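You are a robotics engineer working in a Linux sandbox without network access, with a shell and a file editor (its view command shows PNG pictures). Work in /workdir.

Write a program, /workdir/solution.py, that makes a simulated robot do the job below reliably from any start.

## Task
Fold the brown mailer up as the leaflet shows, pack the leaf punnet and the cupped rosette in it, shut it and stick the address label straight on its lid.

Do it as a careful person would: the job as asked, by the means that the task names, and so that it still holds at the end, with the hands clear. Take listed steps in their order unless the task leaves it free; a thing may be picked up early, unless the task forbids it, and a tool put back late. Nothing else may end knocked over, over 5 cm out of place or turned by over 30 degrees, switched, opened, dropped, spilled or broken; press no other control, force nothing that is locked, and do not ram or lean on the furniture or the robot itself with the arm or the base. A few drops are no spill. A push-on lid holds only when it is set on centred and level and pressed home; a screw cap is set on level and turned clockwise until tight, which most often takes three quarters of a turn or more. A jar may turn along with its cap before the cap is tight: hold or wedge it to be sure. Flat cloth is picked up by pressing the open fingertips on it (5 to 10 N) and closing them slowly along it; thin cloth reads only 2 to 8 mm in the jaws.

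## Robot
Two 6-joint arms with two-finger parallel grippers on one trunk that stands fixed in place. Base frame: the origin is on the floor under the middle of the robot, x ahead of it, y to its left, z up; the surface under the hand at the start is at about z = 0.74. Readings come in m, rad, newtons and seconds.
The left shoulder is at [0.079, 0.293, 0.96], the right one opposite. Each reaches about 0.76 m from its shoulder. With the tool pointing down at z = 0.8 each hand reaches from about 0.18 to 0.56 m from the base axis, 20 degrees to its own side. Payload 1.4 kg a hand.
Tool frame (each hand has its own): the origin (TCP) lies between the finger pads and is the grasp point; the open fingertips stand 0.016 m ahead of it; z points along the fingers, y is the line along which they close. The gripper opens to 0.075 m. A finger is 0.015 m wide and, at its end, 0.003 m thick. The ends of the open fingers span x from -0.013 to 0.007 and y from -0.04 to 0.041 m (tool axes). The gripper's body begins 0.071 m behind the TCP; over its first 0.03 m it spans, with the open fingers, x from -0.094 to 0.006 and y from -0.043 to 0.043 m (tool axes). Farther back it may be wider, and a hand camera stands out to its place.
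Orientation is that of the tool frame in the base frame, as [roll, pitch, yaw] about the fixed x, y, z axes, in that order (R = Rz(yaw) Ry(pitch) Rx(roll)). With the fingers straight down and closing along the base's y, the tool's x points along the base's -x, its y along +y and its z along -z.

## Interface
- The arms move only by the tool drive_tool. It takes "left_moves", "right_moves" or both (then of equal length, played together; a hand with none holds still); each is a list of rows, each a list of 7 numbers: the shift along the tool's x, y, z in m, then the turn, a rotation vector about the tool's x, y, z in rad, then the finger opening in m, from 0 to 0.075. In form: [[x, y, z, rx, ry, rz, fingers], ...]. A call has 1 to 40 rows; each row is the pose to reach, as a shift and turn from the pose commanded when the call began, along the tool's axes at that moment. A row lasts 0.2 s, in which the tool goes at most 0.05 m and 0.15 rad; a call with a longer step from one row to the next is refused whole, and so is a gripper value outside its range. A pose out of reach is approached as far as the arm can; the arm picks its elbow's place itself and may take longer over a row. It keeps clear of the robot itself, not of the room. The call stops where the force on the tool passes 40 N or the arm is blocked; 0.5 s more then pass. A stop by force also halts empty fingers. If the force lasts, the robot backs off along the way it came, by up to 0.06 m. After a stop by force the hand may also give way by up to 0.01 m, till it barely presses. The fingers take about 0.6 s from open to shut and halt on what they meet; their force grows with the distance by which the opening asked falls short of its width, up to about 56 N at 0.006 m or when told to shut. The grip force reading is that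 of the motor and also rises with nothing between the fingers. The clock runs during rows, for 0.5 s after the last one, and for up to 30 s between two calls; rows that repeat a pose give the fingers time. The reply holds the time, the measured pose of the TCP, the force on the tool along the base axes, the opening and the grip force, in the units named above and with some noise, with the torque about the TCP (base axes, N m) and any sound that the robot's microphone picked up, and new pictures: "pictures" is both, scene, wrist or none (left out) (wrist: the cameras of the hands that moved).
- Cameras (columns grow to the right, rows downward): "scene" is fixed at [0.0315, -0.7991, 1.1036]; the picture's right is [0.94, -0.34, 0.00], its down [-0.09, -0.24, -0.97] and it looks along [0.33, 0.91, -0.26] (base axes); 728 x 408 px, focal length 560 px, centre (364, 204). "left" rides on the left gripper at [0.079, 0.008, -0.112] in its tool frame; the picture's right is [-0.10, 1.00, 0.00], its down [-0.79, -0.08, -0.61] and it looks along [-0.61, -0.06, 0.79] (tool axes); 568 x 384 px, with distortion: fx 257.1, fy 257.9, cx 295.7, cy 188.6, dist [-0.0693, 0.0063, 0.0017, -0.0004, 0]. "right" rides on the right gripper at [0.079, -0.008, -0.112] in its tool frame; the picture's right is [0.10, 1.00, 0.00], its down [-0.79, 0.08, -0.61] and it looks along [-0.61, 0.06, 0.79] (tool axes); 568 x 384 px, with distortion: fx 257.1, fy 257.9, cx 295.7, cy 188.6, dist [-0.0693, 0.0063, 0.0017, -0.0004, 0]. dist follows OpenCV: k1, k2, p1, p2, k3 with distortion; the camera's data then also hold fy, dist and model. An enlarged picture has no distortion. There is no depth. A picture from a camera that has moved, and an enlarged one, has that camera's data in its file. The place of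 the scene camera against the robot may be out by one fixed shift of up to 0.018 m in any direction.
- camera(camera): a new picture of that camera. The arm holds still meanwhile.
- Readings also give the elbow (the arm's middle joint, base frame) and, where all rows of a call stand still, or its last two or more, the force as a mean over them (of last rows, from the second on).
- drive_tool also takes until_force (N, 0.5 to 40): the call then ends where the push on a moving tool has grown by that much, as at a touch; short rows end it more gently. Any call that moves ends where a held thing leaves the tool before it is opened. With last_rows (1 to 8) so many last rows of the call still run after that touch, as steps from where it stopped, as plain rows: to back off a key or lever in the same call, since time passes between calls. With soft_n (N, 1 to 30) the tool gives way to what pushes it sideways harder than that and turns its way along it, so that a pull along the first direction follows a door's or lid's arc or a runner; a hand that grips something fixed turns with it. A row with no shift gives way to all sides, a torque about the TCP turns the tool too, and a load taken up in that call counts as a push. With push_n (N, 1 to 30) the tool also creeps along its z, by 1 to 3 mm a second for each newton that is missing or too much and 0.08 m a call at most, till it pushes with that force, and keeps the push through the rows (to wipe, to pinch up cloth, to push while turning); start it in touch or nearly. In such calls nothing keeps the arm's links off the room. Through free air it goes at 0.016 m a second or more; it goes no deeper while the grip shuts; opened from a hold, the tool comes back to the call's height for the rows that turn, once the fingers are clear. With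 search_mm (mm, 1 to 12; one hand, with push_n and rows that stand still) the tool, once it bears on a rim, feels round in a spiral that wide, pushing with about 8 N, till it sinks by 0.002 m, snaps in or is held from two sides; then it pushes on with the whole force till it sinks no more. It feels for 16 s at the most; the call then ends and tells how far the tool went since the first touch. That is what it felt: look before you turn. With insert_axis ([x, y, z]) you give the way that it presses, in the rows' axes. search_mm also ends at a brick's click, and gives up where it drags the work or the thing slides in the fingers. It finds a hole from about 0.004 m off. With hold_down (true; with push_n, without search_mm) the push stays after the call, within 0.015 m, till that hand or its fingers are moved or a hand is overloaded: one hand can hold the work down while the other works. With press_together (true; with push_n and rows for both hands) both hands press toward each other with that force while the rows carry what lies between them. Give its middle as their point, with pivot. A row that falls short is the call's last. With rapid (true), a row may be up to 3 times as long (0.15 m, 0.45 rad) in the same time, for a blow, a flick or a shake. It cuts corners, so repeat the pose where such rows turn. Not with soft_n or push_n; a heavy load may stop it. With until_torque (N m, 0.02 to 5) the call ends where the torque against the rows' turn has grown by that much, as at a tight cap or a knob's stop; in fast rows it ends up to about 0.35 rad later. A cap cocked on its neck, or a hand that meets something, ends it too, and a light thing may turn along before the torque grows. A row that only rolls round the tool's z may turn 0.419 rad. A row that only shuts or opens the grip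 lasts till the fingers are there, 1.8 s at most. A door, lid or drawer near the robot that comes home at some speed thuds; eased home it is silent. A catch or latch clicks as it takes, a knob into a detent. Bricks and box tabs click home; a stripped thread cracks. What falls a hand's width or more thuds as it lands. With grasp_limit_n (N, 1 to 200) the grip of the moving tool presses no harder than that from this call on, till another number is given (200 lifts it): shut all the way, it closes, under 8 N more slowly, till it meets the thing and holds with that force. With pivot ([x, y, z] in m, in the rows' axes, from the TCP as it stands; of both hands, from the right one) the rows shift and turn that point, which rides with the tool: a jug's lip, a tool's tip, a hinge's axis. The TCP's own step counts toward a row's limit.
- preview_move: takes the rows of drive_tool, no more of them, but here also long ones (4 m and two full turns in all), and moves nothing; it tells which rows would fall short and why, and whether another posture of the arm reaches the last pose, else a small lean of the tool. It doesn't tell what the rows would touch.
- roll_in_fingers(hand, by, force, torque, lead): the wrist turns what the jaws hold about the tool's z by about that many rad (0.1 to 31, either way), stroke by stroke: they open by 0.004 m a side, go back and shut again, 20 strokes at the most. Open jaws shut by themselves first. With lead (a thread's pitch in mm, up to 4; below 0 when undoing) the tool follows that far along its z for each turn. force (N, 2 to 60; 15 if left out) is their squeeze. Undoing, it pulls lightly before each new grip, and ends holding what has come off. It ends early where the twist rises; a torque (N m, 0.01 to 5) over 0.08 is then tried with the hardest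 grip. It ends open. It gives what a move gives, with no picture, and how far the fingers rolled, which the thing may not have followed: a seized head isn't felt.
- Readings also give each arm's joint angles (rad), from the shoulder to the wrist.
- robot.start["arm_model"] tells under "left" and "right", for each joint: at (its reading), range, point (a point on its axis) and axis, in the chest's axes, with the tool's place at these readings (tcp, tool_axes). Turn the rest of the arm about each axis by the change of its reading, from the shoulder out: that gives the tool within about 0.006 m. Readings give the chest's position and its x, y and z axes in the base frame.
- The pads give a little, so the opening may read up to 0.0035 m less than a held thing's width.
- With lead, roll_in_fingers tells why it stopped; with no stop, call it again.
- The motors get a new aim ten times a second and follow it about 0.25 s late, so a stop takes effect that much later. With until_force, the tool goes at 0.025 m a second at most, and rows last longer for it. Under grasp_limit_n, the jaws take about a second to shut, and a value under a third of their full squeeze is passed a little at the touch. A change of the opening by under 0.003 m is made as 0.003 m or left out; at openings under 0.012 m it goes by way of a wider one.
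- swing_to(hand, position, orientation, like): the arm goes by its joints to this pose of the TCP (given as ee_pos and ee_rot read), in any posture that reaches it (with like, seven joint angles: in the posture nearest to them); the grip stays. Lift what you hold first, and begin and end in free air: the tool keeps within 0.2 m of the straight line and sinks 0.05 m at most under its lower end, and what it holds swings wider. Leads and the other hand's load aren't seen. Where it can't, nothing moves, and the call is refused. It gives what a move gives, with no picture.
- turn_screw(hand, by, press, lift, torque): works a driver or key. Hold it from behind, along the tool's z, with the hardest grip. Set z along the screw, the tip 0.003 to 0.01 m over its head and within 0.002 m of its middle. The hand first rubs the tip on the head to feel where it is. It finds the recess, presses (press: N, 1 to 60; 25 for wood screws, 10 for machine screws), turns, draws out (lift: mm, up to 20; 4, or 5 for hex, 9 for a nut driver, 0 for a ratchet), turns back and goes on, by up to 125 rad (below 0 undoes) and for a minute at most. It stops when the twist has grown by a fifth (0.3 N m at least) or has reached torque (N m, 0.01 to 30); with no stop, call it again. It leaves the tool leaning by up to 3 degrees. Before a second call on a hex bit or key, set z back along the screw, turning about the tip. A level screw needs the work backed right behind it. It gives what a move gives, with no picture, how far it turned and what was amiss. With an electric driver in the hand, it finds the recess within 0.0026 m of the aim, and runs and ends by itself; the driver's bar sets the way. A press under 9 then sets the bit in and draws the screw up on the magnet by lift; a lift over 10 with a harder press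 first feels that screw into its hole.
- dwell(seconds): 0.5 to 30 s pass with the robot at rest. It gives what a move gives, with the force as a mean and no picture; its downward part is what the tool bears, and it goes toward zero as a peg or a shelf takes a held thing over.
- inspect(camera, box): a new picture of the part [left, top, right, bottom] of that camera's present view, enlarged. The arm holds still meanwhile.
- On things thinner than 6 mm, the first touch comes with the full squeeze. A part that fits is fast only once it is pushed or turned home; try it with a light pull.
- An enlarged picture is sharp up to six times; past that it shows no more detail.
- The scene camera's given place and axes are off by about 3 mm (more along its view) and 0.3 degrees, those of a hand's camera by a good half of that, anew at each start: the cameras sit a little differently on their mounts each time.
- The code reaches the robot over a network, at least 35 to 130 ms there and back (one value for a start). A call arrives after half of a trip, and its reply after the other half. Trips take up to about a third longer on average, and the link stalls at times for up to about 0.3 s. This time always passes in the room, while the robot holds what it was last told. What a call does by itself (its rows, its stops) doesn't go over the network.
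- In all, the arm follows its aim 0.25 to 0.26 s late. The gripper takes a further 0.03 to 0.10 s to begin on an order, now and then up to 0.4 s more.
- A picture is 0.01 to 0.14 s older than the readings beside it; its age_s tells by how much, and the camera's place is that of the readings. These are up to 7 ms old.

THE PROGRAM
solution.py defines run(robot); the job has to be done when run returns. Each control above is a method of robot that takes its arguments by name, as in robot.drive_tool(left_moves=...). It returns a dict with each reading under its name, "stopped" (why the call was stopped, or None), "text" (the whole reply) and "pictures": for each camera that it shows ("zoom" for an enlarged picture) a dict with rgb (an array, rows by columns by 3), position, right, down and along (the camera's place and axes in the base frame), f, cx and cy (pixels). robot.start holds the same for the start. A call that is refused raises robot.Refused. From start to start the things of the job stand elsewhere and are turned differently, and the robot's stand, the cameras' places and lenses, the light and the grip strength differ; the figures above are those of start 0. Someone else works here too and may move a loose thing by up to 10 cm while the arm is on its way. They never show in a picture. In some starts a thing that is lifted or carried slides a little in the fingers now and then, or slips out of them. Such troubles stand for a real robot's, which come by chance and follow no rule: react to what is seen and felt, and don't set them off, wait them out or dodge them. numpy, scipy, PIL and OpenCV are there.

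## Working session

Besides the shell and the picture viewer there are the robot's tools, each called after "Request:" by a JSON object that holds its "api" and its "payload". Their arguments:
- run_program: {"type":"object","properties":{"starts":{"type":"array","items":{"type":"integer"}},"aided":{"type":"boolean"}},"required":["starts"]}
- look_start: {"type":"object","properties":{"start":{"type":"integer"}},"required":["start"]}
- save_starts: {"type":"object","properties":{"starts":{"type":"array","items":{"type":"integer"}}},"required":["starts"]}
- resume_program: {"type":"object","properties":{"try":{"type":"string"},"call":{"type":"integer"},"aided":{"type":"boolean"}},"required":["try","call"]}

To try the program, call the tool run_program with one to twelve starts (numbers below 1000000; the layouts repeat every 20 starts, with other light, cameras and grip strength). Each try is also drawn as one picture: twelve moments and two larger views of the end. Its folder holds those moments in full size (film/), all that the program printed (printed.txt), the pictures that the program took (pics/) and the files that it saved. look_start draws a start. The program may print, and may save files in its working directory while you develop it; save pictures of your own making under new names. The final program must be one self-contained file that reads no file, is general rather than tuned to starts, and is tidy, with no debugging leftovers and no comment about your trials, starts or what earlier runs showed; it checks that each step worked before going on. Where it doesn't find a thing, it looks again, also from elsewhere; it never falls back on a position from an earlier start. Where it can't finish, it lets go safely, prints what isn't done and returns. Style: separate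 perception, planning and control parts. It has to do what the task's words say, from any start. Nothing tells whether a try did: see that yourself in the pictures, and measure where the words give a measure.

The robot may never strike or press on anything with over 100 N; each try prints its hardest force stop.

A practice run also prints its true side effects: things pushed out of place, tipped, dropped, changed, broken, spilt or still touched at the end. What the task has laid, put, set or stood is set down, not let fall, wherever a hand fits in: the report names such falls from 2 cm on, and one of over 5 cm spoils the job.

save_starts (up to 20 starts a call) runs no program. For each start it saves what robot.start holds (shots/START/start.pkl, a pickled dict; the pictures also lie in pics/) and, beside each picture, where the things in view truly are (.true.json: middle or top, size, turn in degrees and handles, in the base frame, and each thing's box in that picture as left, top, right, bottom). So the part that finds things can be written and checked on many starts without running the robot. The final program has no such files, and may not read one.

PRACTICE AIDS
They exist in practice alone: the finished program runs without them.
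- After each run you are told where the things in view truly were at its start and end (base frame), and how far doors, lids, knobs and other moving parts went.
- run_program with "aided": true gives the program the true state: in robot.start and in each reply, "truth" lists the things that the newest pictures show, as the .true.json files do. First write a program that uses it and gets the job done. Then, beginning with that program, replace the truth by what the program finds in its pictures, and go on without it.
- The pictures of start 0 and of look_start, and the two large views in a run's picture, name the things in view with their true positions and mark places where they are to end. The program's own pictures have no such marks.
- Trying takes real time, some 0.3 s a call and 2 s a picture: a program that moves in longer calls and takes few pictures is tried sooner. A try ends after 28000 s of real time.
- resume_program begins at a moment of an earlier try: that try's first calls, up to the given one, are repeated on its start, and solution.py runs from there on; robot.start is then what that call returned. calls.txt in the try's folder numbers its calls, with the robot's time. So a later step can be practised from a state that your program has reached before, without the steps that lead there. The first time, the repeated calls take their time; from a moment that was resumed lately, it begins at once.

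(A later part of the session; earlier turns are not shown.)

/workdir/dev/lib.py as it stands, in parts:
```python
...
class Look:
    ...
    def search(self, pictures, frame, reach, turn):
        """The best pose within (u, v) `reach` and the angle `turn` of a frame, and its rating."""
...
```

```bash
cd /workdir/src; cat d_track.py d_things.py; cat e_plan.py
```

```text
# ======================================================================
# Perception: the partly folded mailer, by the borders of its panels
# ======================================================================

def border_samples(step=0.007):
    """Points round both faces of every panel: the panel, the point, the border's direction, the crease it lies on."""
    names, rows = list(PANELS), []
    for k, (name, panel) in enumerate(PANELS.items()):
        hinged = [other for other in names[1:] if name in (other, PANELS[other].parent)]
        for a, b in zip(panel.outline, np.roll(panel.outline, -1, 0)):
            along, count = unit(b - a), int(np.linalg.norm(b - a) / step)
            inward = np.cross(Z, along) * np.sign(np.cross(Z, along) @ (panel.outline.mean(0) - a))
            for point in a + np.outer((np.arange(count) + 0.5) / max(count, 1), b - a):
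                crease = next((names.index(other) for other in hinged if abs(along @ PANELS[other].axis) > 0.99
                               and abs((point - PANELS[other].crease) @ PANELS[other].outward) < 2 * MM), 0)
                rows.append((k, point - Z * CARD / 2, along, crease))
                rows.append((k, point + Z * CARD / 2 + inward * 1.6 * MM * (crease > 0), along, crease))
    return map(np.array, zip(*rows))


BORDER_PANEL, BORDER_POINT, BORDER_WAY, BORDER_CREASE = border_samples()


def borders_of(names):
    return np.isin(np.array(list(PANELS))[BORDER_PANEL], list(names))


def borders(mailer):
    """The border points in the base frame, and for each a point 1 mm farther along the border."""
    poses = np.array(list(mailer.poses().values())[1:])[BORDER_PANEL]
    return np.array([(poses[:, :3, :3] @ p[..., None])[..., 0] + poses[:, :3, 3]
                     for p in (BORDER_POINT, BORDER_POINT + BORDER_WAY * MM)])


class EdgeMap:
    """The edges of a picture, each as a vector at twice its angle, whose length is near 1 where it is clear."""

    def __init__(self, picture, middle, things):
        self.picture, self.things, self.offset = picture, things, np.zeros(2)
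        self.scale = picture.focal[0] / np.linalg.norm(picture.pose[:3, 3] - middle) * MM
        self.width = max(0.9, 0.4 * self.scale)
        image = tint(picture.rgb, self.width) * np.float32([1, 0.6, 0.6])
        dx, dy = (cv2.Sobel(image, cv2.CV_32F, *order) * self.width / 8 for order in ((1, 0), (0, 1)))
        xx, yy, xy = (dx * dx).sum(2), (dy * dy).sum(2), (dx * dy).sum(2)
        strongest = cv2.dilate(xx + yy, np.ones((2 * round(1.6 * self.width) + 1,) * 2, np.uint8))
        self.fields = {0: np.dstack([xx - yy, 2 * xy]) / (strongest + 0.011 ** 2)[..., None]}
        for blur in (1, 2.5, 5):
            gain = np.hypot(blur * self.scale, self.width) / self.width
            self.fields[blur] = np.tanh(cv2.GaussianBlur(self.fields[0], (0, 0), blur * self.scale) * gain)

    def visible(self, mailer, points, among):
        """The indices of those borders among the given ones that the picture shows."""
        eye, angles = self.picture.pose[:3, 3], np.array(list(mailer.angles.values()))
        sharp = (BORDER_CREASE == 0) | (np.abs(angles[BORDER_CREASE]) > 25 * DEG)
        which = np.flatnonzero(among & sharp & self.picture.sees(apply(inv(self.picture.pose), points[0])))
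        rays = points[0, which] - eye
        rays /= np.linalg.norm(rays, axis=1, keepdims=True)
        end_on = np.abs((rays * (points[1] - points[0])[which]).sum(1)) > 0.93 * MM
        return which[~end_on & ~Blocks(mailer.boxes() | self.things).cover(eye, points[0, which] - 0.8 * MM * rays)]

    def place(self, points):
        """The pixels of border points, and the directions across the borders."""
        at, ahead = self.picture.project(points) + self.offset
        across = (ahead - at)[..., ::-1] * [-1, 1]
        return at, across / (np.linalg.norm(across, axis=-1, keepdims=True) + 1e-9)

    def strength(self, at, across, blur):
        field = sample(self.fields[blur], at, 0.0)
        return field[..., 0] * (across[..., 0] ** 2 - across[..., 1] ** 2) + 2 * field[..., 1] * across.prod(-1)


class Tracker:
    """Fits the mailer to pictures, near an expected state; `spreads` tells how far (degrees) some creases may be out."""

    def __init__(self, pictures, expected, spreads, things):
        self.mailer = self.expected = expected
        self.loose = [name for name in CREASES if spreads.get(name, 0) > 3]
        self.spreads = {name: spreads.get(name, 1.0) * DEG for name in CREASES}
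        self.maps = [EdgeMap(picture, expected.pose[:3, 3], things) for picture in pictures]

    def fit(self, reach, turn):
        """Search within `reach` and the angle `turn` of the expected pose; tell the best fit."""
        self.reach, self.turn = reach, turn
        self._find_pose()
        best = self._with_angles(self.loose)
        for name in CREASES:
            if best.refuted(name) and best.support() > 0.2:
                trial = copy.copy(best)
                trial.spreads, trial.loose = best.spreads | {name: 50 * DEG}, [*best.loose, name]
                trial = trial._with_angles([member for member in family(name) if member in trial.loose])
                if trial.rating() > best.rating() + 3 and max(trial.support([name]), trial.support(family(name))) > 0.27:
                    best = trial
        return best

    def strengths(self, mailer, names, blur):
        points, among = borders(mailer), borders_of(names)
        return np.concatenate([edges.strength(*edges.place(points[:, edges.visible(mailer, points, among)]), blur)
                               for edges in self.maps])

    def rating(self):
        return (self.strengths(self.mailer, PANELS, 1) - 0.2).sum()

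    def support(self, names=PANELS):
        """How well the pictures bear out the borders of these panels, from 0 to 1."""
        found = self.strengths(self.mailer, names, 1)
        return found.sum() / (len(found) + 6)

    def refuted(self, name):
        """Whether the borders of a panel should show in the pictures, but do not."""
        return any((0.25 - self.strengths(self.mailer, names, 1)).sum() > 1.5 for names in ([name], family(name)))

    def sure(self):
        """Whether the fit needs no further picture. One side view alone can mistake a panel for its mirror image."""
        surprise = max(max(self.spreads[name] / 3, abs(self.mailer.angles[name] - self.expected.angles[name])) for name in CREASES)
        return (self.support() > 0.4 and not any(map(self.refuted, CREASES)) and (surprise < 9 * DEG or len(self.maps) > 2)
                and all(self.doubt[name] < 2.5 * DEG and self.support(family(name)) > 0.28 for name in self.loose))

    def _find_pose(self):
        points = borders(self.mailer)
        firm = ~borders_of(member for name in self.loose for member in family(name)) | borders_of(["base"])
        reach, turn = self.reach, self.turn
        for blur in [5] * (reach > 0.03) + [2.5]:
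            u, v, yaw = grid(*(np.arange(-span, span + 1e-6, by * blur) for span, by in ((reach, 1.6 * MM), (reach, 1.6 * MM), (turn, 0.8 * DEG))))
            moves = self.mailer.site() @ level_pose(u, v, 0, yaw) @ inv(self.mailer.site())
            ratings = -((u ** 2 + v ** 2) / reach ** 2 + (yaw / turn) ** 2)
            for edges in self.maps:
                which = edges.visible(self.mailer, points, firm)
                for part in np.array_split(which[::1 + len(which) // 240], 1 + len(moves) // 3000):
                    ratings += edges.strength(*edges.place(np.array([apply(moves, p) for p in points[:, part]], np.float32)), blur).sum(1)
            self.mailer = self.mailer.placed(moves[ratings.argmax()] @ self.mailer.pose)
            points, reach, turn = borders(self.mailer), 0.012, 6 * DEG

    def _with_angles(self, names):
        """The better of two fits: each crease is first told by its own panel, or by all that hang on it."""
        trials = [copy.copy(self) for _ in range(1 + any(PANELS[name].parent in names for name in names))]
        for trial, apart in zip(trials, ([], names)):
            for blur, widths, others in ((2.5, (3, 2, 1.5), apart), (1, (1.5, 1, 1, 0.7, 0.7), [])):
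                for name in names:
                    trial._find_angle(name, blur, others)
                for width in widths:
                    trial._polish(width)
        return max(trials, key=Tracker.rating)

    def _find_angle(self, name, blur, others):
        later = [member for other in others if other in family(name)[1:] for member in family(other)]
        names = [member for member in family(name) if member not in later]
        lever = max((PANELS[member].outline - PANELS[name].crease).dot(PANELS[name].outward).max() for member in names)
        spread = self.spreads[name]
        middle, span = (self.expected.angles[name], 2.6 * spread) if blur > 2 else (self.mailer.angles[name], min(spread, 12 * DEG))
        angles = middle + np.arange(-span, span, 1.5 * blur * MM / lever)
        tried = [self.mailer.folded(**{name: angle / DEG}) for angle in np.unique(np.clip(angles, -70 * DEG, 165 * DEG))]
        self.mailer = max(tried, key=lambda mailer: (self.strengths(mailer, names, blur) - 0.2).sum()
                          - 0.8 * ((mailer.angles[name] - self.expected.angles[name]) / spread) ** 2)

    def _changed(self, x):
        angles = {name: self.mailer.angles[name] + by for name, by in zip(self.spreads, x[6:])}
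        return Mailer(self.mailer.pose @ twist(x[:6]), angles)

    def _polish(self, width):
        """One step that draws each border toward the edges within about `width` mm of it."""
        size, points = 6 + len(self.spreads), borders(self.mailer)
        nudged = np.array([borders(self._changed(1e-4 * e))[0] for e in np.eye(size)])
        astray = np.r_[untwist(inv(self.expected.pose) @ self.mailer.pose), [self.mailer.angles[n] - self.expected.angles[n] for n in self.spreads],
                       np.ravel([edges.offset for edges in self.maps])]
        spread = np.r_[self.reach, self.reach, 0.8 * MM, 0.8 * DEG, 0.8 * DEG, self.turn, list(self.spreads.values()),
                       np.repeat([0.8 * edges.scale for edges in self.maps], 2)]
        rows, targets = [np.diag(1 / spread)], [-astray / spread]
        for k, edges in enumerate(self.maps):
            which = edges.visible(self.mailer, points, True)
            at, across = edges.place(points[:, which])
            steps = np.linspace(-2.5, 2.5, 21) * width * edges.scale
            pull = np.maximum(edges.strength(at[:, None] + steps[:, None] * across[:, None], across[:, None], 0), 0) ** 2
            pull *= np.exp(-0.5 * np.linspace(-2.5, 2.5, 21) ** 2) * (steps[1] - steps[0]) / edges.width
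            weight = np.sqrt(pull.sum(1) / (pull.sum(1) + 0.3)) / (2.5 * width * edges.scale)
            slopes = np.zeros((len(which), len(spread)))
            slopes[:, :size] = ((edges.picture.project(nudged[:, which]) + edges.offset - at) * across).sum(2).T / 1e-4
            slopes[:, size + 2 * k:size + 2 * k + 2] = across
            rows.append(slopes * weight[:, None])
            targets.append(weight * (pull @ steps) / (pull.sum(1) + 1e-6))
        A = np.vstack(rows)
        covariance = inv(A.T @ A)
        step = covariance @ A.T @ np.concatenate(targets)
        self.doubt = dict(zip(["u", "v", "w", "pitch", "roll", "yaw", *self.spreads], np.sqrt(np.diag(covariance))))
        self.mailer = self._changed(step[:size])
        for edges, by in zip(self.maps, step[size:].reshape(-1, 2)):
            edges.offset = edges.offset + by


# ======================================================================
# Perception: the other things, by their patterns of colour
# ======================================================================

def tint(rgb, blur):
    """Brightness and two hues on a log scale, so that differences do not depend on the light."""
    mix = np.array([[0.2, 0.25, 0.15], [1.3, -1.3, 0], [0.4, 0.4, -0.8]], np.float32)
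    return np.log(cv2.GaussianBlur(rgb.astype(np.float32), (0, 0), blur) + 12) @ mix.T


class Look:
    """How a thing looks: patches (u, v, width, length, colour) on a ground, in mm; one without a length is a disc.

    At each scale, coarse to fine, it is told by pairs of nearby points whose colours differ.
    """

    def __init__(self, ground, patches, scales, plane=np.eye(4)):
        self.scales, self.plane = np.array(scales) * MM, plane
        self.radius = max(np.hypot(abs(u) + width / 2, abs(v) + length / 2) for u, v, width, length, _ in patches) * MM
        cell = self.scales[-1] / 2
        steps = np.arange(-self.radius - 3 * self.scales[0], self.radius + 3 * self.scales[0], cell)
        us, vs = np.meshgrid(steps / MM, steps / MM)
        canvas = np.full(us.shape + (3,), ground)
        for u, v, width, length, colour in patches:
            inside = np.maximum(np.abs(us - u) / width, np.abs(vs - v) / length) if length else np.hypot(us - u, vs - v) / width
            canvas[inside < 0.5] = colour
        self.pairs = [self._pairs(tint(canvas, 0.6 * scale / cell), steps[0], cell, scale) for scale in self.scales]

    def _pairs(self, painting, corner, cell, scale):
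        u, v, turn = grid(*[np.arange(-self.radius, self.radius, scale / 2)] * 2, np.arange(8) * np.pi / 8)
        middles, halves = np.c_[u, v], scale * np.c_[np.cos(turn), np.sin(turn)]
        ends = np.stack([middles + halves, middles - halves])
        differences = np.subtract(*sample(painting, (ends - corner) / cell))
        strengths = np.linalg.norm(differences, axis=1)
        left, chosen = np.flatnonzero(strengths > 0.16), []
        while len(left):
            chosen.append(left[strengths[left].argmax()])
            left = left[np.linalg.norm(middles[left] - middles[chosen[-1]], axis=1) > 2.1 * scale]
        return apply(self.plane, np.pad(ends[:, chosen], ((0, 0), (0, 0), (0, 1)))), differences[chosen]

    def rate(self, pictures, poses, level):
        """How well the pictures show the thing at each pose, up to 1."""
        ends, wanted = self.pairs[level]
        size = np.linalg.norm(wanted, axis=1)
        total, count = 0, 0.3 * len(size)
        for picture in pictures:
            local = (inv(picture.pose) @ poses).astype(np.float32)
            distance = np.median(np.linalg.norm(local[:, :3, 3], axis=1))
            image = tint(picture.rgb, max(0.5 * self.scales[level] * picture.focal[0] / distance, 0.5))
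            points = [apply(local, end).astype(np.float32) for end in ends]
            found = sample(image, picture.pixels(points[0])) - sample(image, picture.pixels(points[1]))
            along = (found * wanted).sum(2) / size
            astray = np.sqrt(np.maximum((found ** 2).sum(2) - along ** 2, 0))
            seen = picture.sees((points[0] + points[1]) / 2)
            total += (np.tanh(1.5 * np.maximum(along - 0.7 * astray, -0.2 * size) / size) * seen).sum(1)
            count += seen.sum(1)
        return total / count

    def refine(self, pictures, poses):
        """The best pose near the given ones, and its rating."""
        last = len(self.scales) - 1
        for level, step in [*enumerate(self.scales / 2), (last, self.scales[-1] / 4), (last, self.scales[-1] / 10)]:
            u, v, turn = grid(*[np.arange(-2, 3) * step] * 3)
            tried = poses[:, None] @ level_pose(u, v, 0, turn / self.radius)
            ratings = self.rate(pictures, tried.reshape(-1, 4, 4), level).reshape(len(poses), -1)
            best = np.argsort(-ratings.max(1))[:1 + len(poses) // 3]
            poses = tried[best, ratings[best].argmax(1)]
        return poses[0], ratings.max()

    def search(self, pictures, frame, reach, turn):
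        """The best pose within (u, v) `reach` and the angle `turn` of a frame, and its rating."""
        step = 1.3 * self.scales[0]
        u, v, yaw = grid(*(np.linspace(-span, span, 2 * int(span / by) + 1) * (span >= by)
                           for span, by in ((reach[0], step), (reach[1], step), (turn, 1.5 * step / self.radius))))
        poses = frame @ level_pose(u, v, 0, yaw)
        ratings = np.concatenate([self.rate(pictures, part, 0) for part in np.array_split(poses, 1 + len(poses) // 20000)])
        return self.refine(pictures, poses[np.argsort(-ratings)[:24]])


WOOD, BOARD, KRAFT, WHITE = (118, 98, 75), (88, 64, 47), (190, 160, 118), (240, 242, 240)
LABEL_PATCHES = [(0, 0, 62, 72, WHITE), (0, 0, 50, 22, (208, 210, 208)), (0, -24, 42, 13, (150, 152, 152)),
                 (0, 26.5, 62, 19, (91, 152, 94)), (0, 26.5, 52, 7, (150, 190, 150))]
LEAVES = [(u, 0, 14, 38, colour) for u, colour in ((-28, (120, 160, 90)), (-9, (220, 155, 145)), (10, (140, 165, 175)),
                                                   (28, (135, 105, 130)))]
LOOKS = {
    "leaflet": Look((125, 105, 85), [(0, 159, 430, 318, (205, 192, 168))], (24, 12, 6), pose(rot_x(np.pi / 2 - LEAFLET_LEAN), np.zeros(3))),
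    "label": Look(WOOD, [(0, 50.5, 118, 109, (90, 94, 98)), *LABEL_PATCHES], (9, 4, 2, 1)),
    "loose label": Look(KRAFT, LABEL_PATCHES, (6, 3, 1.5, 1)),
    "board": Look(WOOD, [(0, 0, 130, 220, BOARD), (0, -50, 80, 48, (150, 135, 120)), (0, 50, 42, 0, (140, 100, 92))], (12, 6, 3)),
    "punnet": Look(BOARD, [(0, 0, 85, 52, (180, 135, 88)), (0, 0, 81, 48, (95, 72, 52)), *LEAVES], (7, 3.5, 1.6, 1),
                   shift(0.017 * Z)),
    "rosette": Look(BOARD, [(0, 0, 49, 0, (170, 165, 150)), (0, 0, 45.5, 0, (85, 76, 64)), (0, 0, 35, 0, (155, 95, 95))],
                    (6, 3, 1.5, 1), shift(0.019 * Z))}


# ======================================================================
# Planning: free ways for the arms
# ======================================================================

class Room:
    """What one arm has to keep clear of."""

    def __init__(self, hand, boxes, other_arm, opening):
        self.hand, self.other_arm, self.opening = hand, other_arm, opening
        self.blocks = Blocks(boxes)

    def gaps(self, q):
        balls = arm_balls(self.hand, q, self.opening)
        return np.append(self.blocks.gaps(balls[:-5]), gap_between(balls, self.other_arm) - 0.03)

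    def way(self, start, goal, room=0.015):
        """Joint angles from start to goal with free straight stretches between them."""
        near = [(q, np.minimum(self.gaps(q) - 0.002, room)) for q in (start, goal)]

        def free(q):
            need = np.minimum(*(least + 0.06 * np.abs(q - end).max() for end, least in near))
            return (self.gaps(q) >= np.minimum(need, room)).all()

        def joined(a, b):
            count = int(np.abs(b - a).max() / 0.035) + 1
            return all(free(a + (b - a) * k / count) for k in sorted(range(1, count + 1), key=lambda k: -(k & -k)))

        if joined(start, goal):
            return [goal]
        random = np.random.default_rng(0)
        trees = [[(start, None)], [(goal, None)]]
        for attempt in range(4000):
            grown, other = trees[attempt % 2], trees[1 - attempt % 2]
            aim = start + (goal - start) * random.uniform() + random.normal(size=6) * (0.25 + attempt / 3000)
            aim = np.clip(aim, JOINT_LOW + 0.1, JOINT_HIGH - 0.1)
            parent = min(grown, key=lambda node: np.linalg.norm(node[0] - aim))
            q = parent[0] + (aim - parent[0]) * min(1, 0.4 / np.linalg.norm(aim - parent[0]))
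            if joined(parent[0], q):
                grown.append((q, parent))
                meeting = min(other, key=lambda node: np.linalg.norm(node[0] - q))
                if joined(q, meeting[0]):
                    halves = [lineage(grown[-1]), lineage(meeting)][::1 - 2 * (attempt % 2)]
                    return straightened(halves[0][::-1] + halves[1], joined)
        raise Trouble(f"the {self.hand} arm finds no free way")


def lineage(node):
    return [] if node is None else [node[0]] + lineage(node[1])


def straightened(way, joined):
    """The way without its start and without the corners that can be cut."""
    kept, at = [], 0
    while at < len(way) - 1:
        at = next(k for k in range(len(way) - 1, at, -1) if k == at + 1 or joined(way[at], way[k]))
        kept.append(way[at])
    return kept
```

```bash
cd /workdir; grep -n '' runs/104_start2/dev.txt | sed -n '/#234 roll/,$p' | cut -c1-260; echo; sed -n '/#230 roll/,/#273/p' runs/104_start3/dev.txt | cut -c1-260; ls runs/104_start3 | head -50; cat dev/full.py
```

```text
51:#234 roll left t=686
52:  #235 left stroke on left inner cost 5.5 
53:  #240 left stroke on left inner cost 5.5 
54:  !! 247 None ["left hand out of reach, approached as far as the arm can: row 1 (row 1: the arm would meet the robot's body; short by 0.004 m and 0.017 rad)"]
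55:  TROUBLE a move was stopped: None
56:  !! 251 None ["left hand out of reach, approached as far as the arm can: row 2 (row 2: the arm would meet the robot's body; short by 0.005 m and 0.0 rad)"]
57:  TROUBLE a move was stopped: None
58:
59:#252 end real 935 t=724

#230 roll left t=648
  #231 left stroke on left inner cost 4.8 
  #236 left stroke on left inner cost 4.8 
  !! 245 stopped in row 2 (left hand): the held thing left the tool; the commanded pose is now the measured one []
  #247 left stroke on base cost 0.6 
  #260 track l5 s=0.41 F=89 B=85 lo?72 lt=70 li=63 lfe=89 lbe?95 rbe=-13 (358 -126 1 -85.2) | 1.8 -1.3 -1.6 0.6° F-3 lfe+3 li+42 lt+11 BAD 
#260 set_ear right back t=718
  site (378 -0 -95) 2.5
  #263 left stroke on base cost 2.2 
  #273 track r3 s=0.44 F=50 B=83 lo=42 lt=53 li=63 lfe=84 lbe=89 rbe?-13 (375 -125 -0 -79.0) | 0.8 -0.1 0.7 0.2° lfe+9 li+42 lo+47 lt+27 lbe+5 BAD 
calls.txt
ck_0071.pkz
ck_0121.pkz
ck_0158.pkz
ck_0183.pkz
ck_0186.pkz
ck_0220.pkz
ck_0230.pkz
ck_0260.pkz
ck_0303.pkz
dev.txt
film
film.png
lk_0055.pkz
lk_0057.pkz
lk_0059.pkz
lk_0061.pkz
lk_0063.pkz
lk_0065.pkz
lk_0067.pkz
lk_0069.pkz
lk_0071.pkz
log.txt
pics
printed.txt
solution.py
tr_0089.pkz
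tr_0096.pkz
tr_0121.pkz
tr_0138.pkz
tr_0158.pkz
tr_0183.pkz
tr_0196.pkz
tr_0205.pkz
tr_0220.pkz
tr_0230.pkz
tr_0260.pkz
tr_0273.pkz
tr_0286.pkz
tr_0303.pkz

import traceback,time as _time
USE_TRUTH=True; STOP_AFTER=None; DEV={'O':np.eye(4)}
TN={'label':'address label','board':'small brown potting board','punnet':'leaf punnet','rosette':'cupped rosette'}
def lean_pic(p):
    p=copy.copy(p); p.depth=p.depth.astype(np.float16); return p
def truly(robot,M):
    O=DEV['O']; t=true_mailer(robot.seen,M.placed(inv(O)@M.pose)); return t.placed(O@t.pose)
def differ(M,t,names):
    d=untwist(inv(t.pose)@M.pose); k={v:SHORT[n] for n,v in LONG.items()}
    a={k[n]:(M.angles[n]-t.angles[n])/DEG for n in names}
    bad=np.linalg.norm(d[:2])>.004 or abs(d[5])>2*DEG or any(abs(x)>(7 if n[1:] not in('t','i') else 14) for n,x in a.items())
    return bad,'%.1f %.1f %.1f %.1f° '%(*d[:3]*1000,d[5]/DEG)+' '.join(f'{n}{x:+.0f}' for n,x in a.items() if abs(x)>2.5)
_fit=Tracker.fit; _tinit=Tracker.__init__
def tinit(s,*a): _tinit(s,*a); DEV['targs']=a
def tfit(s,*a): DEV['tracker']=t=_fit(s,*a); DEV['fargs']=a; return t
Tracker.__init__=tinit; Tracker.fit=tfit
def complete(rig,hand,M,names,most=2):
    r=rig.robot; tried=set()
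    for n in names:
        for cam in (hand,'scene'):
            if most and n not in [LONG.get(k) for k in r.seen] and 'truth' in r.start:
                c=rig.camera(cam); at=c.project(apply(M.poses()[n],np.r_[CENTRE[n],0]*MM))
                if 0<at[0]<c.width and 0<at[1]<c.height:
                    at=np.clip(at,[50,34],[c.width-50,c.height-34]); r.inspect(camera=cam,box=[int(x) for x in (*(at-[50,34]),*(at+[50,34]))]); most-=1
def shown(M,r):
    seen={SHORT[n] for n in r.seen if n in SHORT}; return re.sub(r'(\w+)=',lambda m:m[1]+('=' if m[1] in seen else '?'),show(M))
_track=Eye.track
def track(s,hand,spreads,*a,**k):
    r=s.rig.robot; r.seen={}; err=None; DEV['tracker']=None
    try: _track(s,hand,spreads,*a,**k)
    except Trouble as e: err=e
    tr=DEV['tracker']
    if tr is None: raise err
    complete(s.rig,hand,tr.mailer,tr.loose)
    t=truly(r,tr.mailer) if r.seen else None
    bad,txt=differ(tr.mailer,t,[LONG[n] for n in r.seen if n in LONG]) if t else (False,'')
    say(f"  #{r.calls} track {hand[0]}{len(tr.maps)} s={tr.support():.2f}",shown(t,r) if t else show(tr.mailer),'|',txt,'BAD'*int(bad),err or '')
    pics,exp,spr,things=DEV['targs']; keep(f'tr_{r.calls:04d}',([lean_pic(p) for p in pics],exp,spr,things,DEV['fargs'],t,list(r.seen)))
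    if t and USE_TRUTH and (bad or err): s.scene.mailer=t
    elif err: raise err
Eye.track=track
_search=Look.search
def search(s,pictures,frame,reach,turn):
    T,rating=_search(s,pictures,frame,reach,turn); r=DEV['robot']; n=next(k for k,v in LOOKS.items() if v is s); t=r.truth.get(TN.get(n.replace('loose ','')))
    e=' err %.1f %.1f %.1f°'%(*(T[:2,3]-apply(DEV['O'],t['centre'])[:2])*1000,wrap(yaw_of(T)-t['yaw']*DEG)/DEG) if t else ''
    say(f'  #{r.calls} look {n} {reach[0]:.2f} r={rating:.2f} (%.0f %.0f %.0f)'%(*T[:2,3]*1000,yaw_of(T)/DEG)+e)
    keep(f'lk_{r.calls:04d}',(n,[lean_pic(p) for p in pictures],frame,reach,turn,t,DEV['O'])); return T,rating
Look.search=search
_psc=Eye.place_scene_camera
def psc(s):
    r=s.rig.robot; _psc(s); M=s.scene.mailer
    if r.seen:
        DEV['O']=np.eye(4); DEV['O']=M.site()@inv(truly(r,M).site()); say(f'  #{r.calls} blank',show(M),'offset',(M.pose[:2,3]-apply(inv(DEV['O']),M.pose[:3,3])[:2])*1000,'%.1f°'%(yaw_of(DEV['O'])/DEG),len(s.sightings),len(s.blanks))
Eye.place_scene_camera=psc
_follow=Hands.follow
def follow(s,stroke,*a,**k):
    if k.get('parts',slice(None)).start is None: say(f'  #{s.rig.robot.calls} {stroke.hand} stroke on {stroke.rows[-1][1].panel} cost %.1f'%stroke.cost,why(s,stroke) if stroke.cost>12 else '')
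    _follow(s,stroke,*a,**k)
def why(s,S):
    J=s.judge(S.hand); worst={}
    for T,k in S.rows[::2]:
        for n,c in J.parts(T[None],k.span(),k.slabs()).items(): worst[n]=max(worst.get(n,0),c[0])
    return {n:round(float(c)) for n,c in worst.items() if c>2}
Hands.follow=follow
_site=Job.site_for
def site_for(s,*a):
    T,c=_site(s,*a); say('  site (%.0f %.0f %.0f) %.1f'%(*T[:2,3]*1000,yaw_of(T)/DEG,c)); return T,c
Job.site_for=site_for
def save(job,name):
    rig=copy.copy(job.rig); rig.lenses={n:copy.copy(l) for n,l in rig.lenses.items()}
    for l in rig.lenses.values(): l.rgb=l.depth=None
    r=job.rig.robot; keep(f'ck_{r.calls:04d}',(r.calls,(rig,job.scene,job.spring,job.holds,DEV['O'],DEV['stage']))); say(f'#{r.calls} {name} t={job.rig.reply["time"]:.0f}')
def stepped(name):
    f=getattr(Job,name)
    def g(s,*a):
        save(s,name+' '+' '.join(x for x in a if isinstance(x,str)))
        try: return f(s,*a)
        except Trouble as e: say('  TROUBLE',e); raise
    setattr(Job,name,g)
for _n in 'scoop lift_back sweep set_back set_ear roll put_in set_wing bend_flap fold_flap tuck_flap stick_label fold_sides pack'.split(): stepped(_n)
_note=Spring.note
def note(s,name,top,rest): say('  spring %s top %.0f rest %.1f share %.3f'%(name,top,rest,rest/(top-9))); _note(s,name,top,rest)
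Spring.note=note
def begin(robot):
    if 'CHECKPOINT' in globals():
        robot,rig,scene,spring,holds,DEV['O'],stage=restore(robot)
        for l in rig.lenses.values(): l.depth=np.full((l.height,l.width),9,np.float32)
        job=object.__new__(Job); job.rig,job.scene,job.spring,job.holds=rig,scene,spring,holds; job.hands=Hands(rig,scene); job.eye=Eye(job.hands)
    else: robot=Spy(robot); job=Job(robot); stage=None
    DEV['robot']=robot; DEV['stage']=stage; return job
def go_on(job):
    stages=job.stages(); names=list(stages); t0=_time.time()
    try:
        for n in names[names.index(DEV['stage']) if DEV['stage'] else 0:]:
            DEV['stage']=n; stages[n]()
            if n==STOP_AFTER: break
        print('done',DEV['stage'])
    except Exception as e:
        print('FAILED in',DEV['stage'],repr(e)); say(traceback.format_exc()[-900:] if not isinstance(e,Trouble) else '')
    save(job,'end real %.0f'%(_time.time()-t0))
def run(robot): go_on(begin(robot))
WATCH=False
def follow2(s,stroke,approach=True,braced=False,parts=slice(None)):
    if not WATCH: return follow(s,stroke,approach,braced,parts)
    r=s.rig.robot; P=stroke.parts(); idx=list(range(len(P)))[parts]
    for j in idx:
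        (follow if j==0 else _follow)(s,stroke,approach and j==idx[0],braced,slice(j or None,j+1)); k=P[j][-1][1]; a=s.rig[stroke.hand]
        r.seen={}; complete(s.rig,stroke.hand,k.mailer,[k.panel if k.panel!='base' else 'front']); r.camera(camera='scene') if WATCH>1 or not r.seen else 0; t=truly(r,k.mailer)
        f3=lambda v:'%.0f,%.0f,%.0f'%tuple(v*1000); say('     #%d'%r.calls,f3(apply(inv(t.poses()[k.panel])@a.tool(),k.tool)),'/',f3(k.point),'lag',f3(a.lag()@t.pose[:3,:3]),'w%.0f'%(a.width*1000),shown(t,r))
Hands.follow=follow2
```

```bash
cd /workdir; sed -n '1,200p' dev/spy.py 2>/dev/null | head -5; ls dev | tr '\n' ' ' | cut -c1-1500; echo; grep -nE '^#?(23[6-9]|24[0-9])\b' runs/104_start3/log.txt | cut -c1-330 | head -30; tail -n 3 runs/104_start3/log.txt | cut -c1-300
```

```text
import pickle,base64,zlib
np.set_printoptions(precision=2,suppress=True,linewidth=170)
def say(*a):
    with open('dev.txt','a') as o: print(*a,file=o)
a.png b.png blank.png build.py c1.py c2.py c3.py c4.py c5.py c6.py c7.py c8.py c9.py cal1.py cal2.py common.py common2.py ctl0.py dry.sh e1.py e10.py e11.py e12.py e13.py e14.py e15.py e16.py e17.py e18.py e19.py e2.py e20.py e21.py e22.py e23.py e24.py e25.py e26.py e27.py e28.py e29.py e3.py e30.py e31.py e32.py e33.py e34.py e35.py e36.py e37.py e38.py e39.py e4.py e40.py e41.py e42.py e43.py e44.py e45.py e46.py e47.py e48.py e49.py e5.py e50.py e51.py e52.py e53.py e6.py e7.py e8.py e9.py ed.py ed1.py fake.py flat.py full.py g1.py kin.py lay.py lib.py lib_old.py logq.py mont.py off.py ov.py p0.pkz p1.py piv.py pr.py pv.py q1.py q2.py q3.py r1.py r2.py rect.py spy.py t.py t1.py t2.py t9.py 

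3826:#236 drive_tool {'right_moves': 5}
3847:#237 drive_tool {'left_moves': 38}
3868:#238 drive_tool {'left_moves': 6}
3889:#239 drive_tool {'left_moves': 3}
3910:#240 drive_tool {'left_moves': 5}
3931:#241 drive_tool {'left_moves': 5}
3952:#242 drive_tool {'left_moves': 8, 'grasp_limit_n': 8}
3975:#243 drive_tool {'left_moves': 8}
3996:#244 drive_tool {'left_moves': 5}
4017:#245 drive_tool {'left_moves': 4, 'grasp_limit_n': 200}
4041:#246 drive_tool {'left_moves': 3, 'right_moves': 3, 'grasp_limit_n': 200}
4063:#247 drive_tool {'left_moves': 4}
4086:#248 drive_tool {'left_moves': 25}
4109:#249 drive_tool {'left_moves': 8}
chest axes: [[1.0, 0.0, 0.0], [0.0, 1.0, 0.0], [0.0, 0.0, 1.0]]
#303 inspect {'camera': 'right', 'box': 4}
1.09 times; it has an f, cx and cy of its own
```

```bash
cd /workdir; grep -n "class Spy" -A48 dev/*.py | grep -v '^dev/lib' | cut -d- -f3- | cut -c1-240 | head -70; cat dev/build.py
```

```text
dev/spy.py:6:class Spy:
    def __init__(s,robot,calls=0): s._r=robot; s.calls=calls; s.start=robot.start; s.Refused=robot.Refused; s.truth={}; s.seen={}
    def __getattr__(s,n):
        f=getattr(s._r,n)
        def g(**k):
            r=f(**k); s.calls+=1
            with open('log.txt','a') as o: o.write(f"#{s.calls} {n} { {a:(len(b) if isinstance(b,list) else b) for a,b in k.items()} }\n"+'\n'.join(l for l in r['text'].split('\n') if 'truth' not in l)[:1500]+'\n')
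            if r.get('truth') and r.get('pictures'): s.truth={t['name'].replace('brown mailer ',''):t for t in r['truth']}; s.seen.update(s.truth)
            if r.get('stopped') or 'short' in r['text']: say('  !!',s.calls,r.get('stopped'),[l[:200] for l in r['text'].split('\n') if 'short' in l])
            for l in r['text'].split('\n'):
                if 'sound' in l or 'click' in l or 'thud' in l or 'heard' in l: say('  ~~',s.calls,l[:150])
            return r
        return g
def _plain(o):
    if isinstance(o,Spy): return None
    if type(o).__module__==Spy.__module__: return ('@',type(o).__name__,{k:_plain(v) for k,v in o.__dict__.items() if k!='reply'})
    if isinstance(o,dict): return {k:_plain(v) for k,v in o.items()}
    if isinstance(o,(list,tuple)): return type(o)(_plain(v) for v in o)
    return o
def _rich(o):
    if isinstance(o,tuple) and len(o)==3 and isinstance(o[0],str) and o[0]=='@':
        x=object.__new__(globals()[o[1]]); x.__dict__.update({k:_rich(v) for k,v in o[2].items()}); return x
    if isinstance(o,dict): return {k:_rich(v) for k,v in o.items()}
    if isinstance(o,(list,tuple)): return type(o)(_rich(v) for v in o)
    return o
def keep(name,o): open(name+'.pkz','wb').write(zlib.compress(pickle.dumps(_plain(o)),1))
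def fetch(f): return _rich(pickle.loads(zlib.decompress(open(f,'rb').read())))
def checkpoint(robot,name,*o): keep('ck_'+name,(robot.calls,o)); print('checkpoint',name,'call',robot.calls)
def restore(robot):
    calls,o=_rich(pickle.loads(zlib.decompress(base64.b64decode(CHECKPOINT))))
    robot=Spy(robot,calls); rig=o[0]; rig.robot=robot; rig.reply=robot.start
    for a in rig.arms.values():
        for k,v in dict(push=np.zeros(3),habits=np.zeros(13),habit_slopes=np.zeros((6,13)),lessons=[]).items(): a.__dict__.setdefault(k,v)
    return (robot,)+tuple(o)

SHORT={'front wall':'F','back wall':'B','lid':'L','tuck flap':'T'}
LONG={'front wall':'front','back wall':'back','lid':'lid','tuck flap':'tuck'}
CENTRE={'base':(0,0),'front':(0,-80.2),'back':(0,80.7),'lid':(0,159),'tuck':(0,234.4)}
for _s in('left','right'):
    for _n,_k,_l,_c in(('outer wall','o','outer',(115,0)),('wall top','t','top',(149.7,0)),('inner wall','i','inner',(184,0)),('front ear','fe','front ear',(101.5,-79)),('back ear','be','back ear',(101.5,79)),('lid wing','w','wing',(95.2,15
        SHORT[_s+' '+_n]=_s[0]+_k; LONG[_s+' '+_n]=_s+' '+_l; CENTRE[_s+' '+_l]=(_c[0]*SIDE[_s],_c[1])
def true_mailer(T,M):
    M=M.folded(**{LONG[n]:t['now'] for n,t in T.items() if n in LONG}); seen={LONG[n]:t for n,t in T.items() if n in LONG}
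    if 'brown mailer' in T: seen['base']=T['brown mailer']
    hidden=[n for n in PANELS if n not in seen and n!='base' and any(c in seen for c in family(n))]; P0=flat=pose(rot_z(yaw_of(M.pose)),[*M.pose[:2,3],.7415])
    def make(x): return Mailer(P0@twist(x[:6]),M.angles|{n:M.angles[n]+a for n,a in zip(hidden,x[6:])})
    def res(x):
        Q=make(x).poses(); r=[x*[.01,.01,.05,.003,.003,.001,*[.001]*len(hidden)]]
        for n,t in seen.items():
import sys,glob,base64
src=''.join(open(f).read() for f in sorted(glob.glob('/workdir/src/*.py')))+open('/workdir/dev/spy.py').read()
open('/workdir/dev/lib.py','w').write(src)
for a in sys.argv[1:]:
    src+=('\nCHECKPOINT=%r\n'%base64.b64encode(open(a,'rb').read()) if a.endswith('.pkz') else open(a).read())
if sys.argv[1:]: open('/workdir/solution.py','w').write(src); compile(src,'s','exec')
```

```bash
cd /workdir; cat > dev/lg.py <<'E'
import sys,re
# lg.py run a b : concise view of the calls a..b
t=open(f'/workdir/runs/{sys.argv[1]}/log.txt').read(); a,b=int(sys.argv[2]),int(sys.argv[3])
for m in re.finditer(r'^#(\d+) (.*?)(?=^#\d+ |\Z)',t,re.S|re.M):
    if a<=int(m[1])<=b:
        L=m[2].split('\n'); d=dict(l.split(': ',1) for l in L[1:] if ': ' in l)
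        hs=[h for h in('left','right') if h+'_moves' in L[0] or len(sys.argv)>4]
        f=lambda k,s=1000:','.join('%.0f'%(x*s) for x in eval(d[k])) if k in d else ''
        print(m[1],L[0].replace('drive_tool ','').replace('_moves','').replace("'",'')[:50],*[f"| {h[0]} {f(h+'_ee_pos')} F {f(h+'_contact_force',1)} w{float(d.get(h+'_grip_width',0))*1000:.1f} g{d.get(h+'_grip_force')}" for h in hs],*[l[:90] for l in L[1:] if re.search('heard|stopped|short',l)])
E
python3 dev/lg.py 104_start3 230 250 b; echo; python3 dev/lg.py 104_start2 234 251 b
```

```text
230 inspect {camera: left, box: 4} | l  F  w0.0 gNone | r  F  w0.0 gNone
231 {right: 5} | l 265,-22,937 F 0,-2,-0 w38.0 g0.1 | r 314,-180,810 F -0,1,-1 w2.6 g50.8
232 {left: 3} | l 265,-23,937 F 0,-2,0 w0.0 g41.8 | r 314,-180,810 F -0,-0,-0 w2.6 g51.8
233 {left: 33} | l 298,122,753 F 1,-0,2 w0.0 g42.0 | r 314,-180,811 F -0,1,-2 w2.6 g51.0
234 {left: 5} | l 300,94,751 F -2,3,2 w0.0 g41.9 | r 314,-182,810 F 0,-0,-1 w2.6 g51.0
235 {right: 6} | l 301,94,750 F -2,3,1 w0.0 g41.9 | r 314,-184,794 F -0,-3,13 w2.6 g50.8
236 {right: 5} | l 301,94,750 F -1,3,2 w0.0 g41.6 | r 310,-186,790 F -1,-3,28 w2.6 g51.1
237 {left: 38} | l 334,-38,864 F 1,-1,0 w66.3 g0.0 | r 311,-186,790 F -1,-2,28 w2.6 g51.4
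238 {left: 6} | l 335,-59,817 F 0,0,2 w66.3 g0.5 | r 311,-186,790 F -1,-3,29 w2.6 g50.6
239 {left: 3} | l 337,-50,796 F -1,-1,2 w60.6 g0.1 | r 311,-186,790 F -1,-2,29 w2.6 g51.2
240 {left: 5} | l 336,-46,786 F 2,-4,1 w35.9 g1.0 | r 311,-186,790 F -2,-2,27 w2.6 g51.2
241 {left: 5} | l 339,-50,786 F 1,-4,-0 w19.5 g14.2 | r 311,-186,790 F -2,-2,28 w2.6 g51.2
242 {left: 8, grasp_limit_n: 8} | l 339,-50,786 F -0,-4,-2 w19.5 g6.4 | r 311,-186,790 F -3,-2,28 w2.6 g50.7
243 {left: 8} | l 336,-50,779 F -3,2,18 w20.3 g10.9 | r 312,-186,790 F -0,-2,27 w2.6 g50.6
244 {left: 5} | l 339,-50,781 F -5,-0,9 w20.3 g11.4 | r 312,-186,790 F -1,-2,28 w2.6 g50.6
245 {left: 4, grasp_limit_n: 200} | l 338,-47,781 F -2,1,3 w11.4 g6.3 | r 315,-184,794 F -1,-1,7 w2.6 g50.7 stopped in row 2 (left hand): the held thing left the tool; the commanded pose is now the 
246 {left: 3, right: 3, grasp_limit_n: 200} | l 339,-46,780 F -3,-0,6 w11.2 g4.8 | r 310,-186,789 F -0,-5,29 w2.6 g51.1
247 {left: 4} | l 337,-39,768 F -0,-1,1 w30.4 g0.5 | r 310,-186,789 F -0,-4,28 w2.6 g51.5
248 {left: 25} | l 299,7,771 F 0,-0,1 w0.0 g37.2 | r 311,-186,788 F -1,-2,27 w2.6 g50.6
249 {left: 8} | l 319,-37,857 F 0,2,-2 w0.0 g37.6 | r 311,-186,788 F -1,-3,27 w2.6 g50.8
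250 {left: 10} | l 322,-34,964 F -1,-0,-1 w0.0 g37.2 | r 311,-186,788 F -1,-2,27 w2.6 g50.5

234 inspect {camera: left, box: 4} | l  F  w0.0 gNone | r  F  w0.0 gNone
235 {right: 5} | l 249,-60,960 F 0,3,-1 w38.6 g0.1 | r 310,-146,807 F 0,1,-1 w2.7 g51.4
236 {left: 3} | l 249,-60,960 F -0,2,-0 w0.0 g43.7 | r 310,-146,808 F -0,2,-1 w2.7 g50.9
237 {left: 19} | l 319,155,757 F 1,-1,2 w0.0 g43.9 | r 310,-146,808 F 0,1,-0 w2.7 g51.4
238 {left: 5} | l 314,129,753 F 0,1,1 w0.0 g43.7 | r 310,-147,808 F -0,1,-1 w2.7 g51.3
239 {right: 6} | l 315,129,753 F 0,3,2 w0.0 g44.0 | r 308,-148,791 F -2,-3,14 w2.7 g51.0
240 {right: 5} | l 315,129,753 F 0,3,0 w0.0 g44.0 | r 302,-151,786 F -2,-3,29 w2.7 g51.3
241 {left: 38} | l 335,-18,871 F 2,-2,0 w66.3 g0.0 | r 303,-151,786 F -2,-2,30 w2.7 g51.5
242 {left: 6} | l 336,-37,824 F -2,1,1 w66.7 g0.3 | r 303,-151,786 F -2,-1,29 w2.7 g50.9
243 {left: 3} | l 336,-30,802 F 0,-1,3 w59.7 g0.1 | r 303,-150,786 F -2,-3,30 w2.7 g51.1
244 {left: 5} | l 336,-22,789 F -1,-2,4 w35.9 g1.0 | r 303,-150,786 F -3,-2,30 w2.7 g50.5
245 {left: 5} | l 335,-27,790 F 0,-3,0 w19.1 g10.6 | r 303,-150,786 F -2,-2,29 w2.7 g51.0
246 {left: 8, grasp_limit_n: 8} | l 335,-27,790 F 1,-4,-0 w19.1 g10.0 | r 303,-150,786 F -2,-2,30 w2.7 g51.9
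247 {left: 8} | l 333,-27,789 F 2,-2,4 w19.1 g9.7 | r 303,-150,786 F -3,-2,30 w2.7 g51.5 left hand out of reach, approached as far as the arm can: row 1 (row 1: the arm would meet
248 swing_to {hand: left, position: 3, orientation: 3} | l 335,-28,790 F 1,0,2 w19.1 g9.4 | r 303,-150,786 F -2,-3,30 w2.7 g51.1
249 {left: 5} | l 335,-27,790 F -0,1,-0 w18.7 g9.6 | r 303,-150,786 F -3,-2,30 w2.7 g50.9
250 {left: 4, grasp_limit_n: 200} | l 335,-28,790 F 0,-0,-0 w26.9 g0.5 | r 303,-150,786 F -2,-2,28 w2.7 g50.8
251 {left: 10} | l 326,-30,804 F 3,-2,-2 w26.9 g0.9 | r 303,-150,786 F -3,-3,29 w2.7 g51.2 left hand out of reach, approached as far as the arm can: row 2 (row 2: the arm would meet
```

```bash
cd /workdir; grep -l "heard: click" runs/*/log.txt | tr '\n' ' '
```

```text
runs/048_start1/log.txt runs/063_start1/log.txt runs/065_start1/log.txt 
```

```bash
cd /workdir; grep -B22 "heard: click" runs/063_start1/log.txt runs/065_start1/log.txt | grep -E '#[0-9]+ ' | cut -c1-120; python3 dev/lg.py 065_start1 0 999 | grep -B9 -A6 click | cut -c1-130; python3 dev/lg.py 063_start1 0 999 | grep -B7 -A5 click | cut -c1-130
```

```text
runs/063_start1/log.txt-#185 drive_tool {'left_moves': 8}
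231 {left: 6} | l 349,34,790 F -0,1,2 w2.2 g53.3
232 {left: 5} | l 346,39,784 F 0,0,20 w2.2 g54.2
233 {left: 1, right: 1, pictures: both} | l 346,39,784 F 1,-1,21 w2.2 g53.8 | r 317,-232,754 F -1,-1,2 w0.0 g41.7
234 {right: 40, pictures: both} | r 366,-91,864 F 2,2,1 w66.7 g0.1
235 {right: 6, pictures: both} | r 364,-72,815 F 1,0,1 w66.7 g0.8
236 {right: 3, pictures: both} | r 366,-73,796 F 0,-1,1 w59.5 g0.9
237 {right: 5, pictures: both} | r 366,-87,782 F -0,0,2 w36.0 g0.7
238 {right: 5, pictures: both} | r 366,-90,780 F -0,0,-0 w17.7 g0.0 stopped in row 5 (right hand): the held thing left the tool; t
239 {right: 3, left: 3, pictures: both} | l 346,40,784 F -1,-0,22 w2.2 g53.8 | r 366,-90,781 F 1,1,-1 w17.7 g0.2
240 {right: 8, grasp_limit_n: 8} | r 367,-89,781 F 2,2,0 w9.0 g18.8 heard: click
241 {left: 1, right: 1, pictures: both} | l 346,40,784 F -0,-0,24 w2.2 g53.8 | r 367,-89,781 F 1,2,0 w9.0 g18.8
242 {right: 8} | r 364,-88,778 F -2,0,19 w9.0 g19.3
243 {left: 1, right: 1, pictures: both} | l 346,40,784 F 1,0,22 w2.2 g54.6 | r 364,-88,778 F -2,1,19 w9.0 g18.7
244 {right: 3} | r 367,-89,779 F -4,1,10 w9.0 g18.7
245 {right: 4, grasp_limit_n: 200} | r 366,-88,780 F 1,-0,0 w13.0 g0.0
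246 {left: 1, right: 1, pictures: both} | l 346,40,784 F -0,0,22 w2.2 g54.2 | r 366,-88,780 F -1,0,-0 w13.0 g0.1
178 {left: 6, pictures: both} | l 366,-56,817 F 2,-0,2 w65.7 g0.2
179 {left: 3, pictures: both} | l 368,-47,795 F -0,-0,4 w61.7 g0.6
180 {left: 5, pictures: both} | l 367,-37,781 F -0,-3,1 w36.0 g0.4
181 {left: 5, pictures: both} | l 365,-37,780 F 0,-1,-1 w18.6 g1.4 stopped in row 5 (left hand): the held thing left the tool; the
182 {left: 3, right: 3, pictures: both} | l 364,-38,781 F 2,-3,-1 w18.6 g0.9 | r 339,-171,788 F 1,0,20 w2.5 g46.4
183 {left: 8, grasp_limit_n: 8} | l 364,-34,780 F 1,-2,0 w9.0 g11.7
184 {left: 1, right: 1, pictures: both} | l 364,-34,780 F 2,-3,2 w9.0 g11.4 | r 339,-171,788 F -0,1,22 w2.5 g46.8
185 {left: 8} | l 362,-33,775 F -2,1,20 w8.7 g32.2 heard: click
186 {left: 1, right: 1, pictures: both} | l 362,-33,775 F -1,0,20 w8.7 g32.0 | r 339,-171,788 F 1,2,21 w2.5 g46.6
187 {left: 3} | l 364,-33,777 F -2,1,10 w8.7 g32.4
188 {left: 4, grasp_limit_n: 200} | l 363,-33,769 F 0,0,1 w12.7 g0.0
189 {left: 1, right: 1, pictures: both} | l 363,-33,768 F 0,-0,1 w12.7 g0.0 | r 339,-171,788 F 1,1,22 w2.5 g46.9
190 {left: 4} | l 363,-33,768 F 1,0,2 w29.8 g0.1
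```

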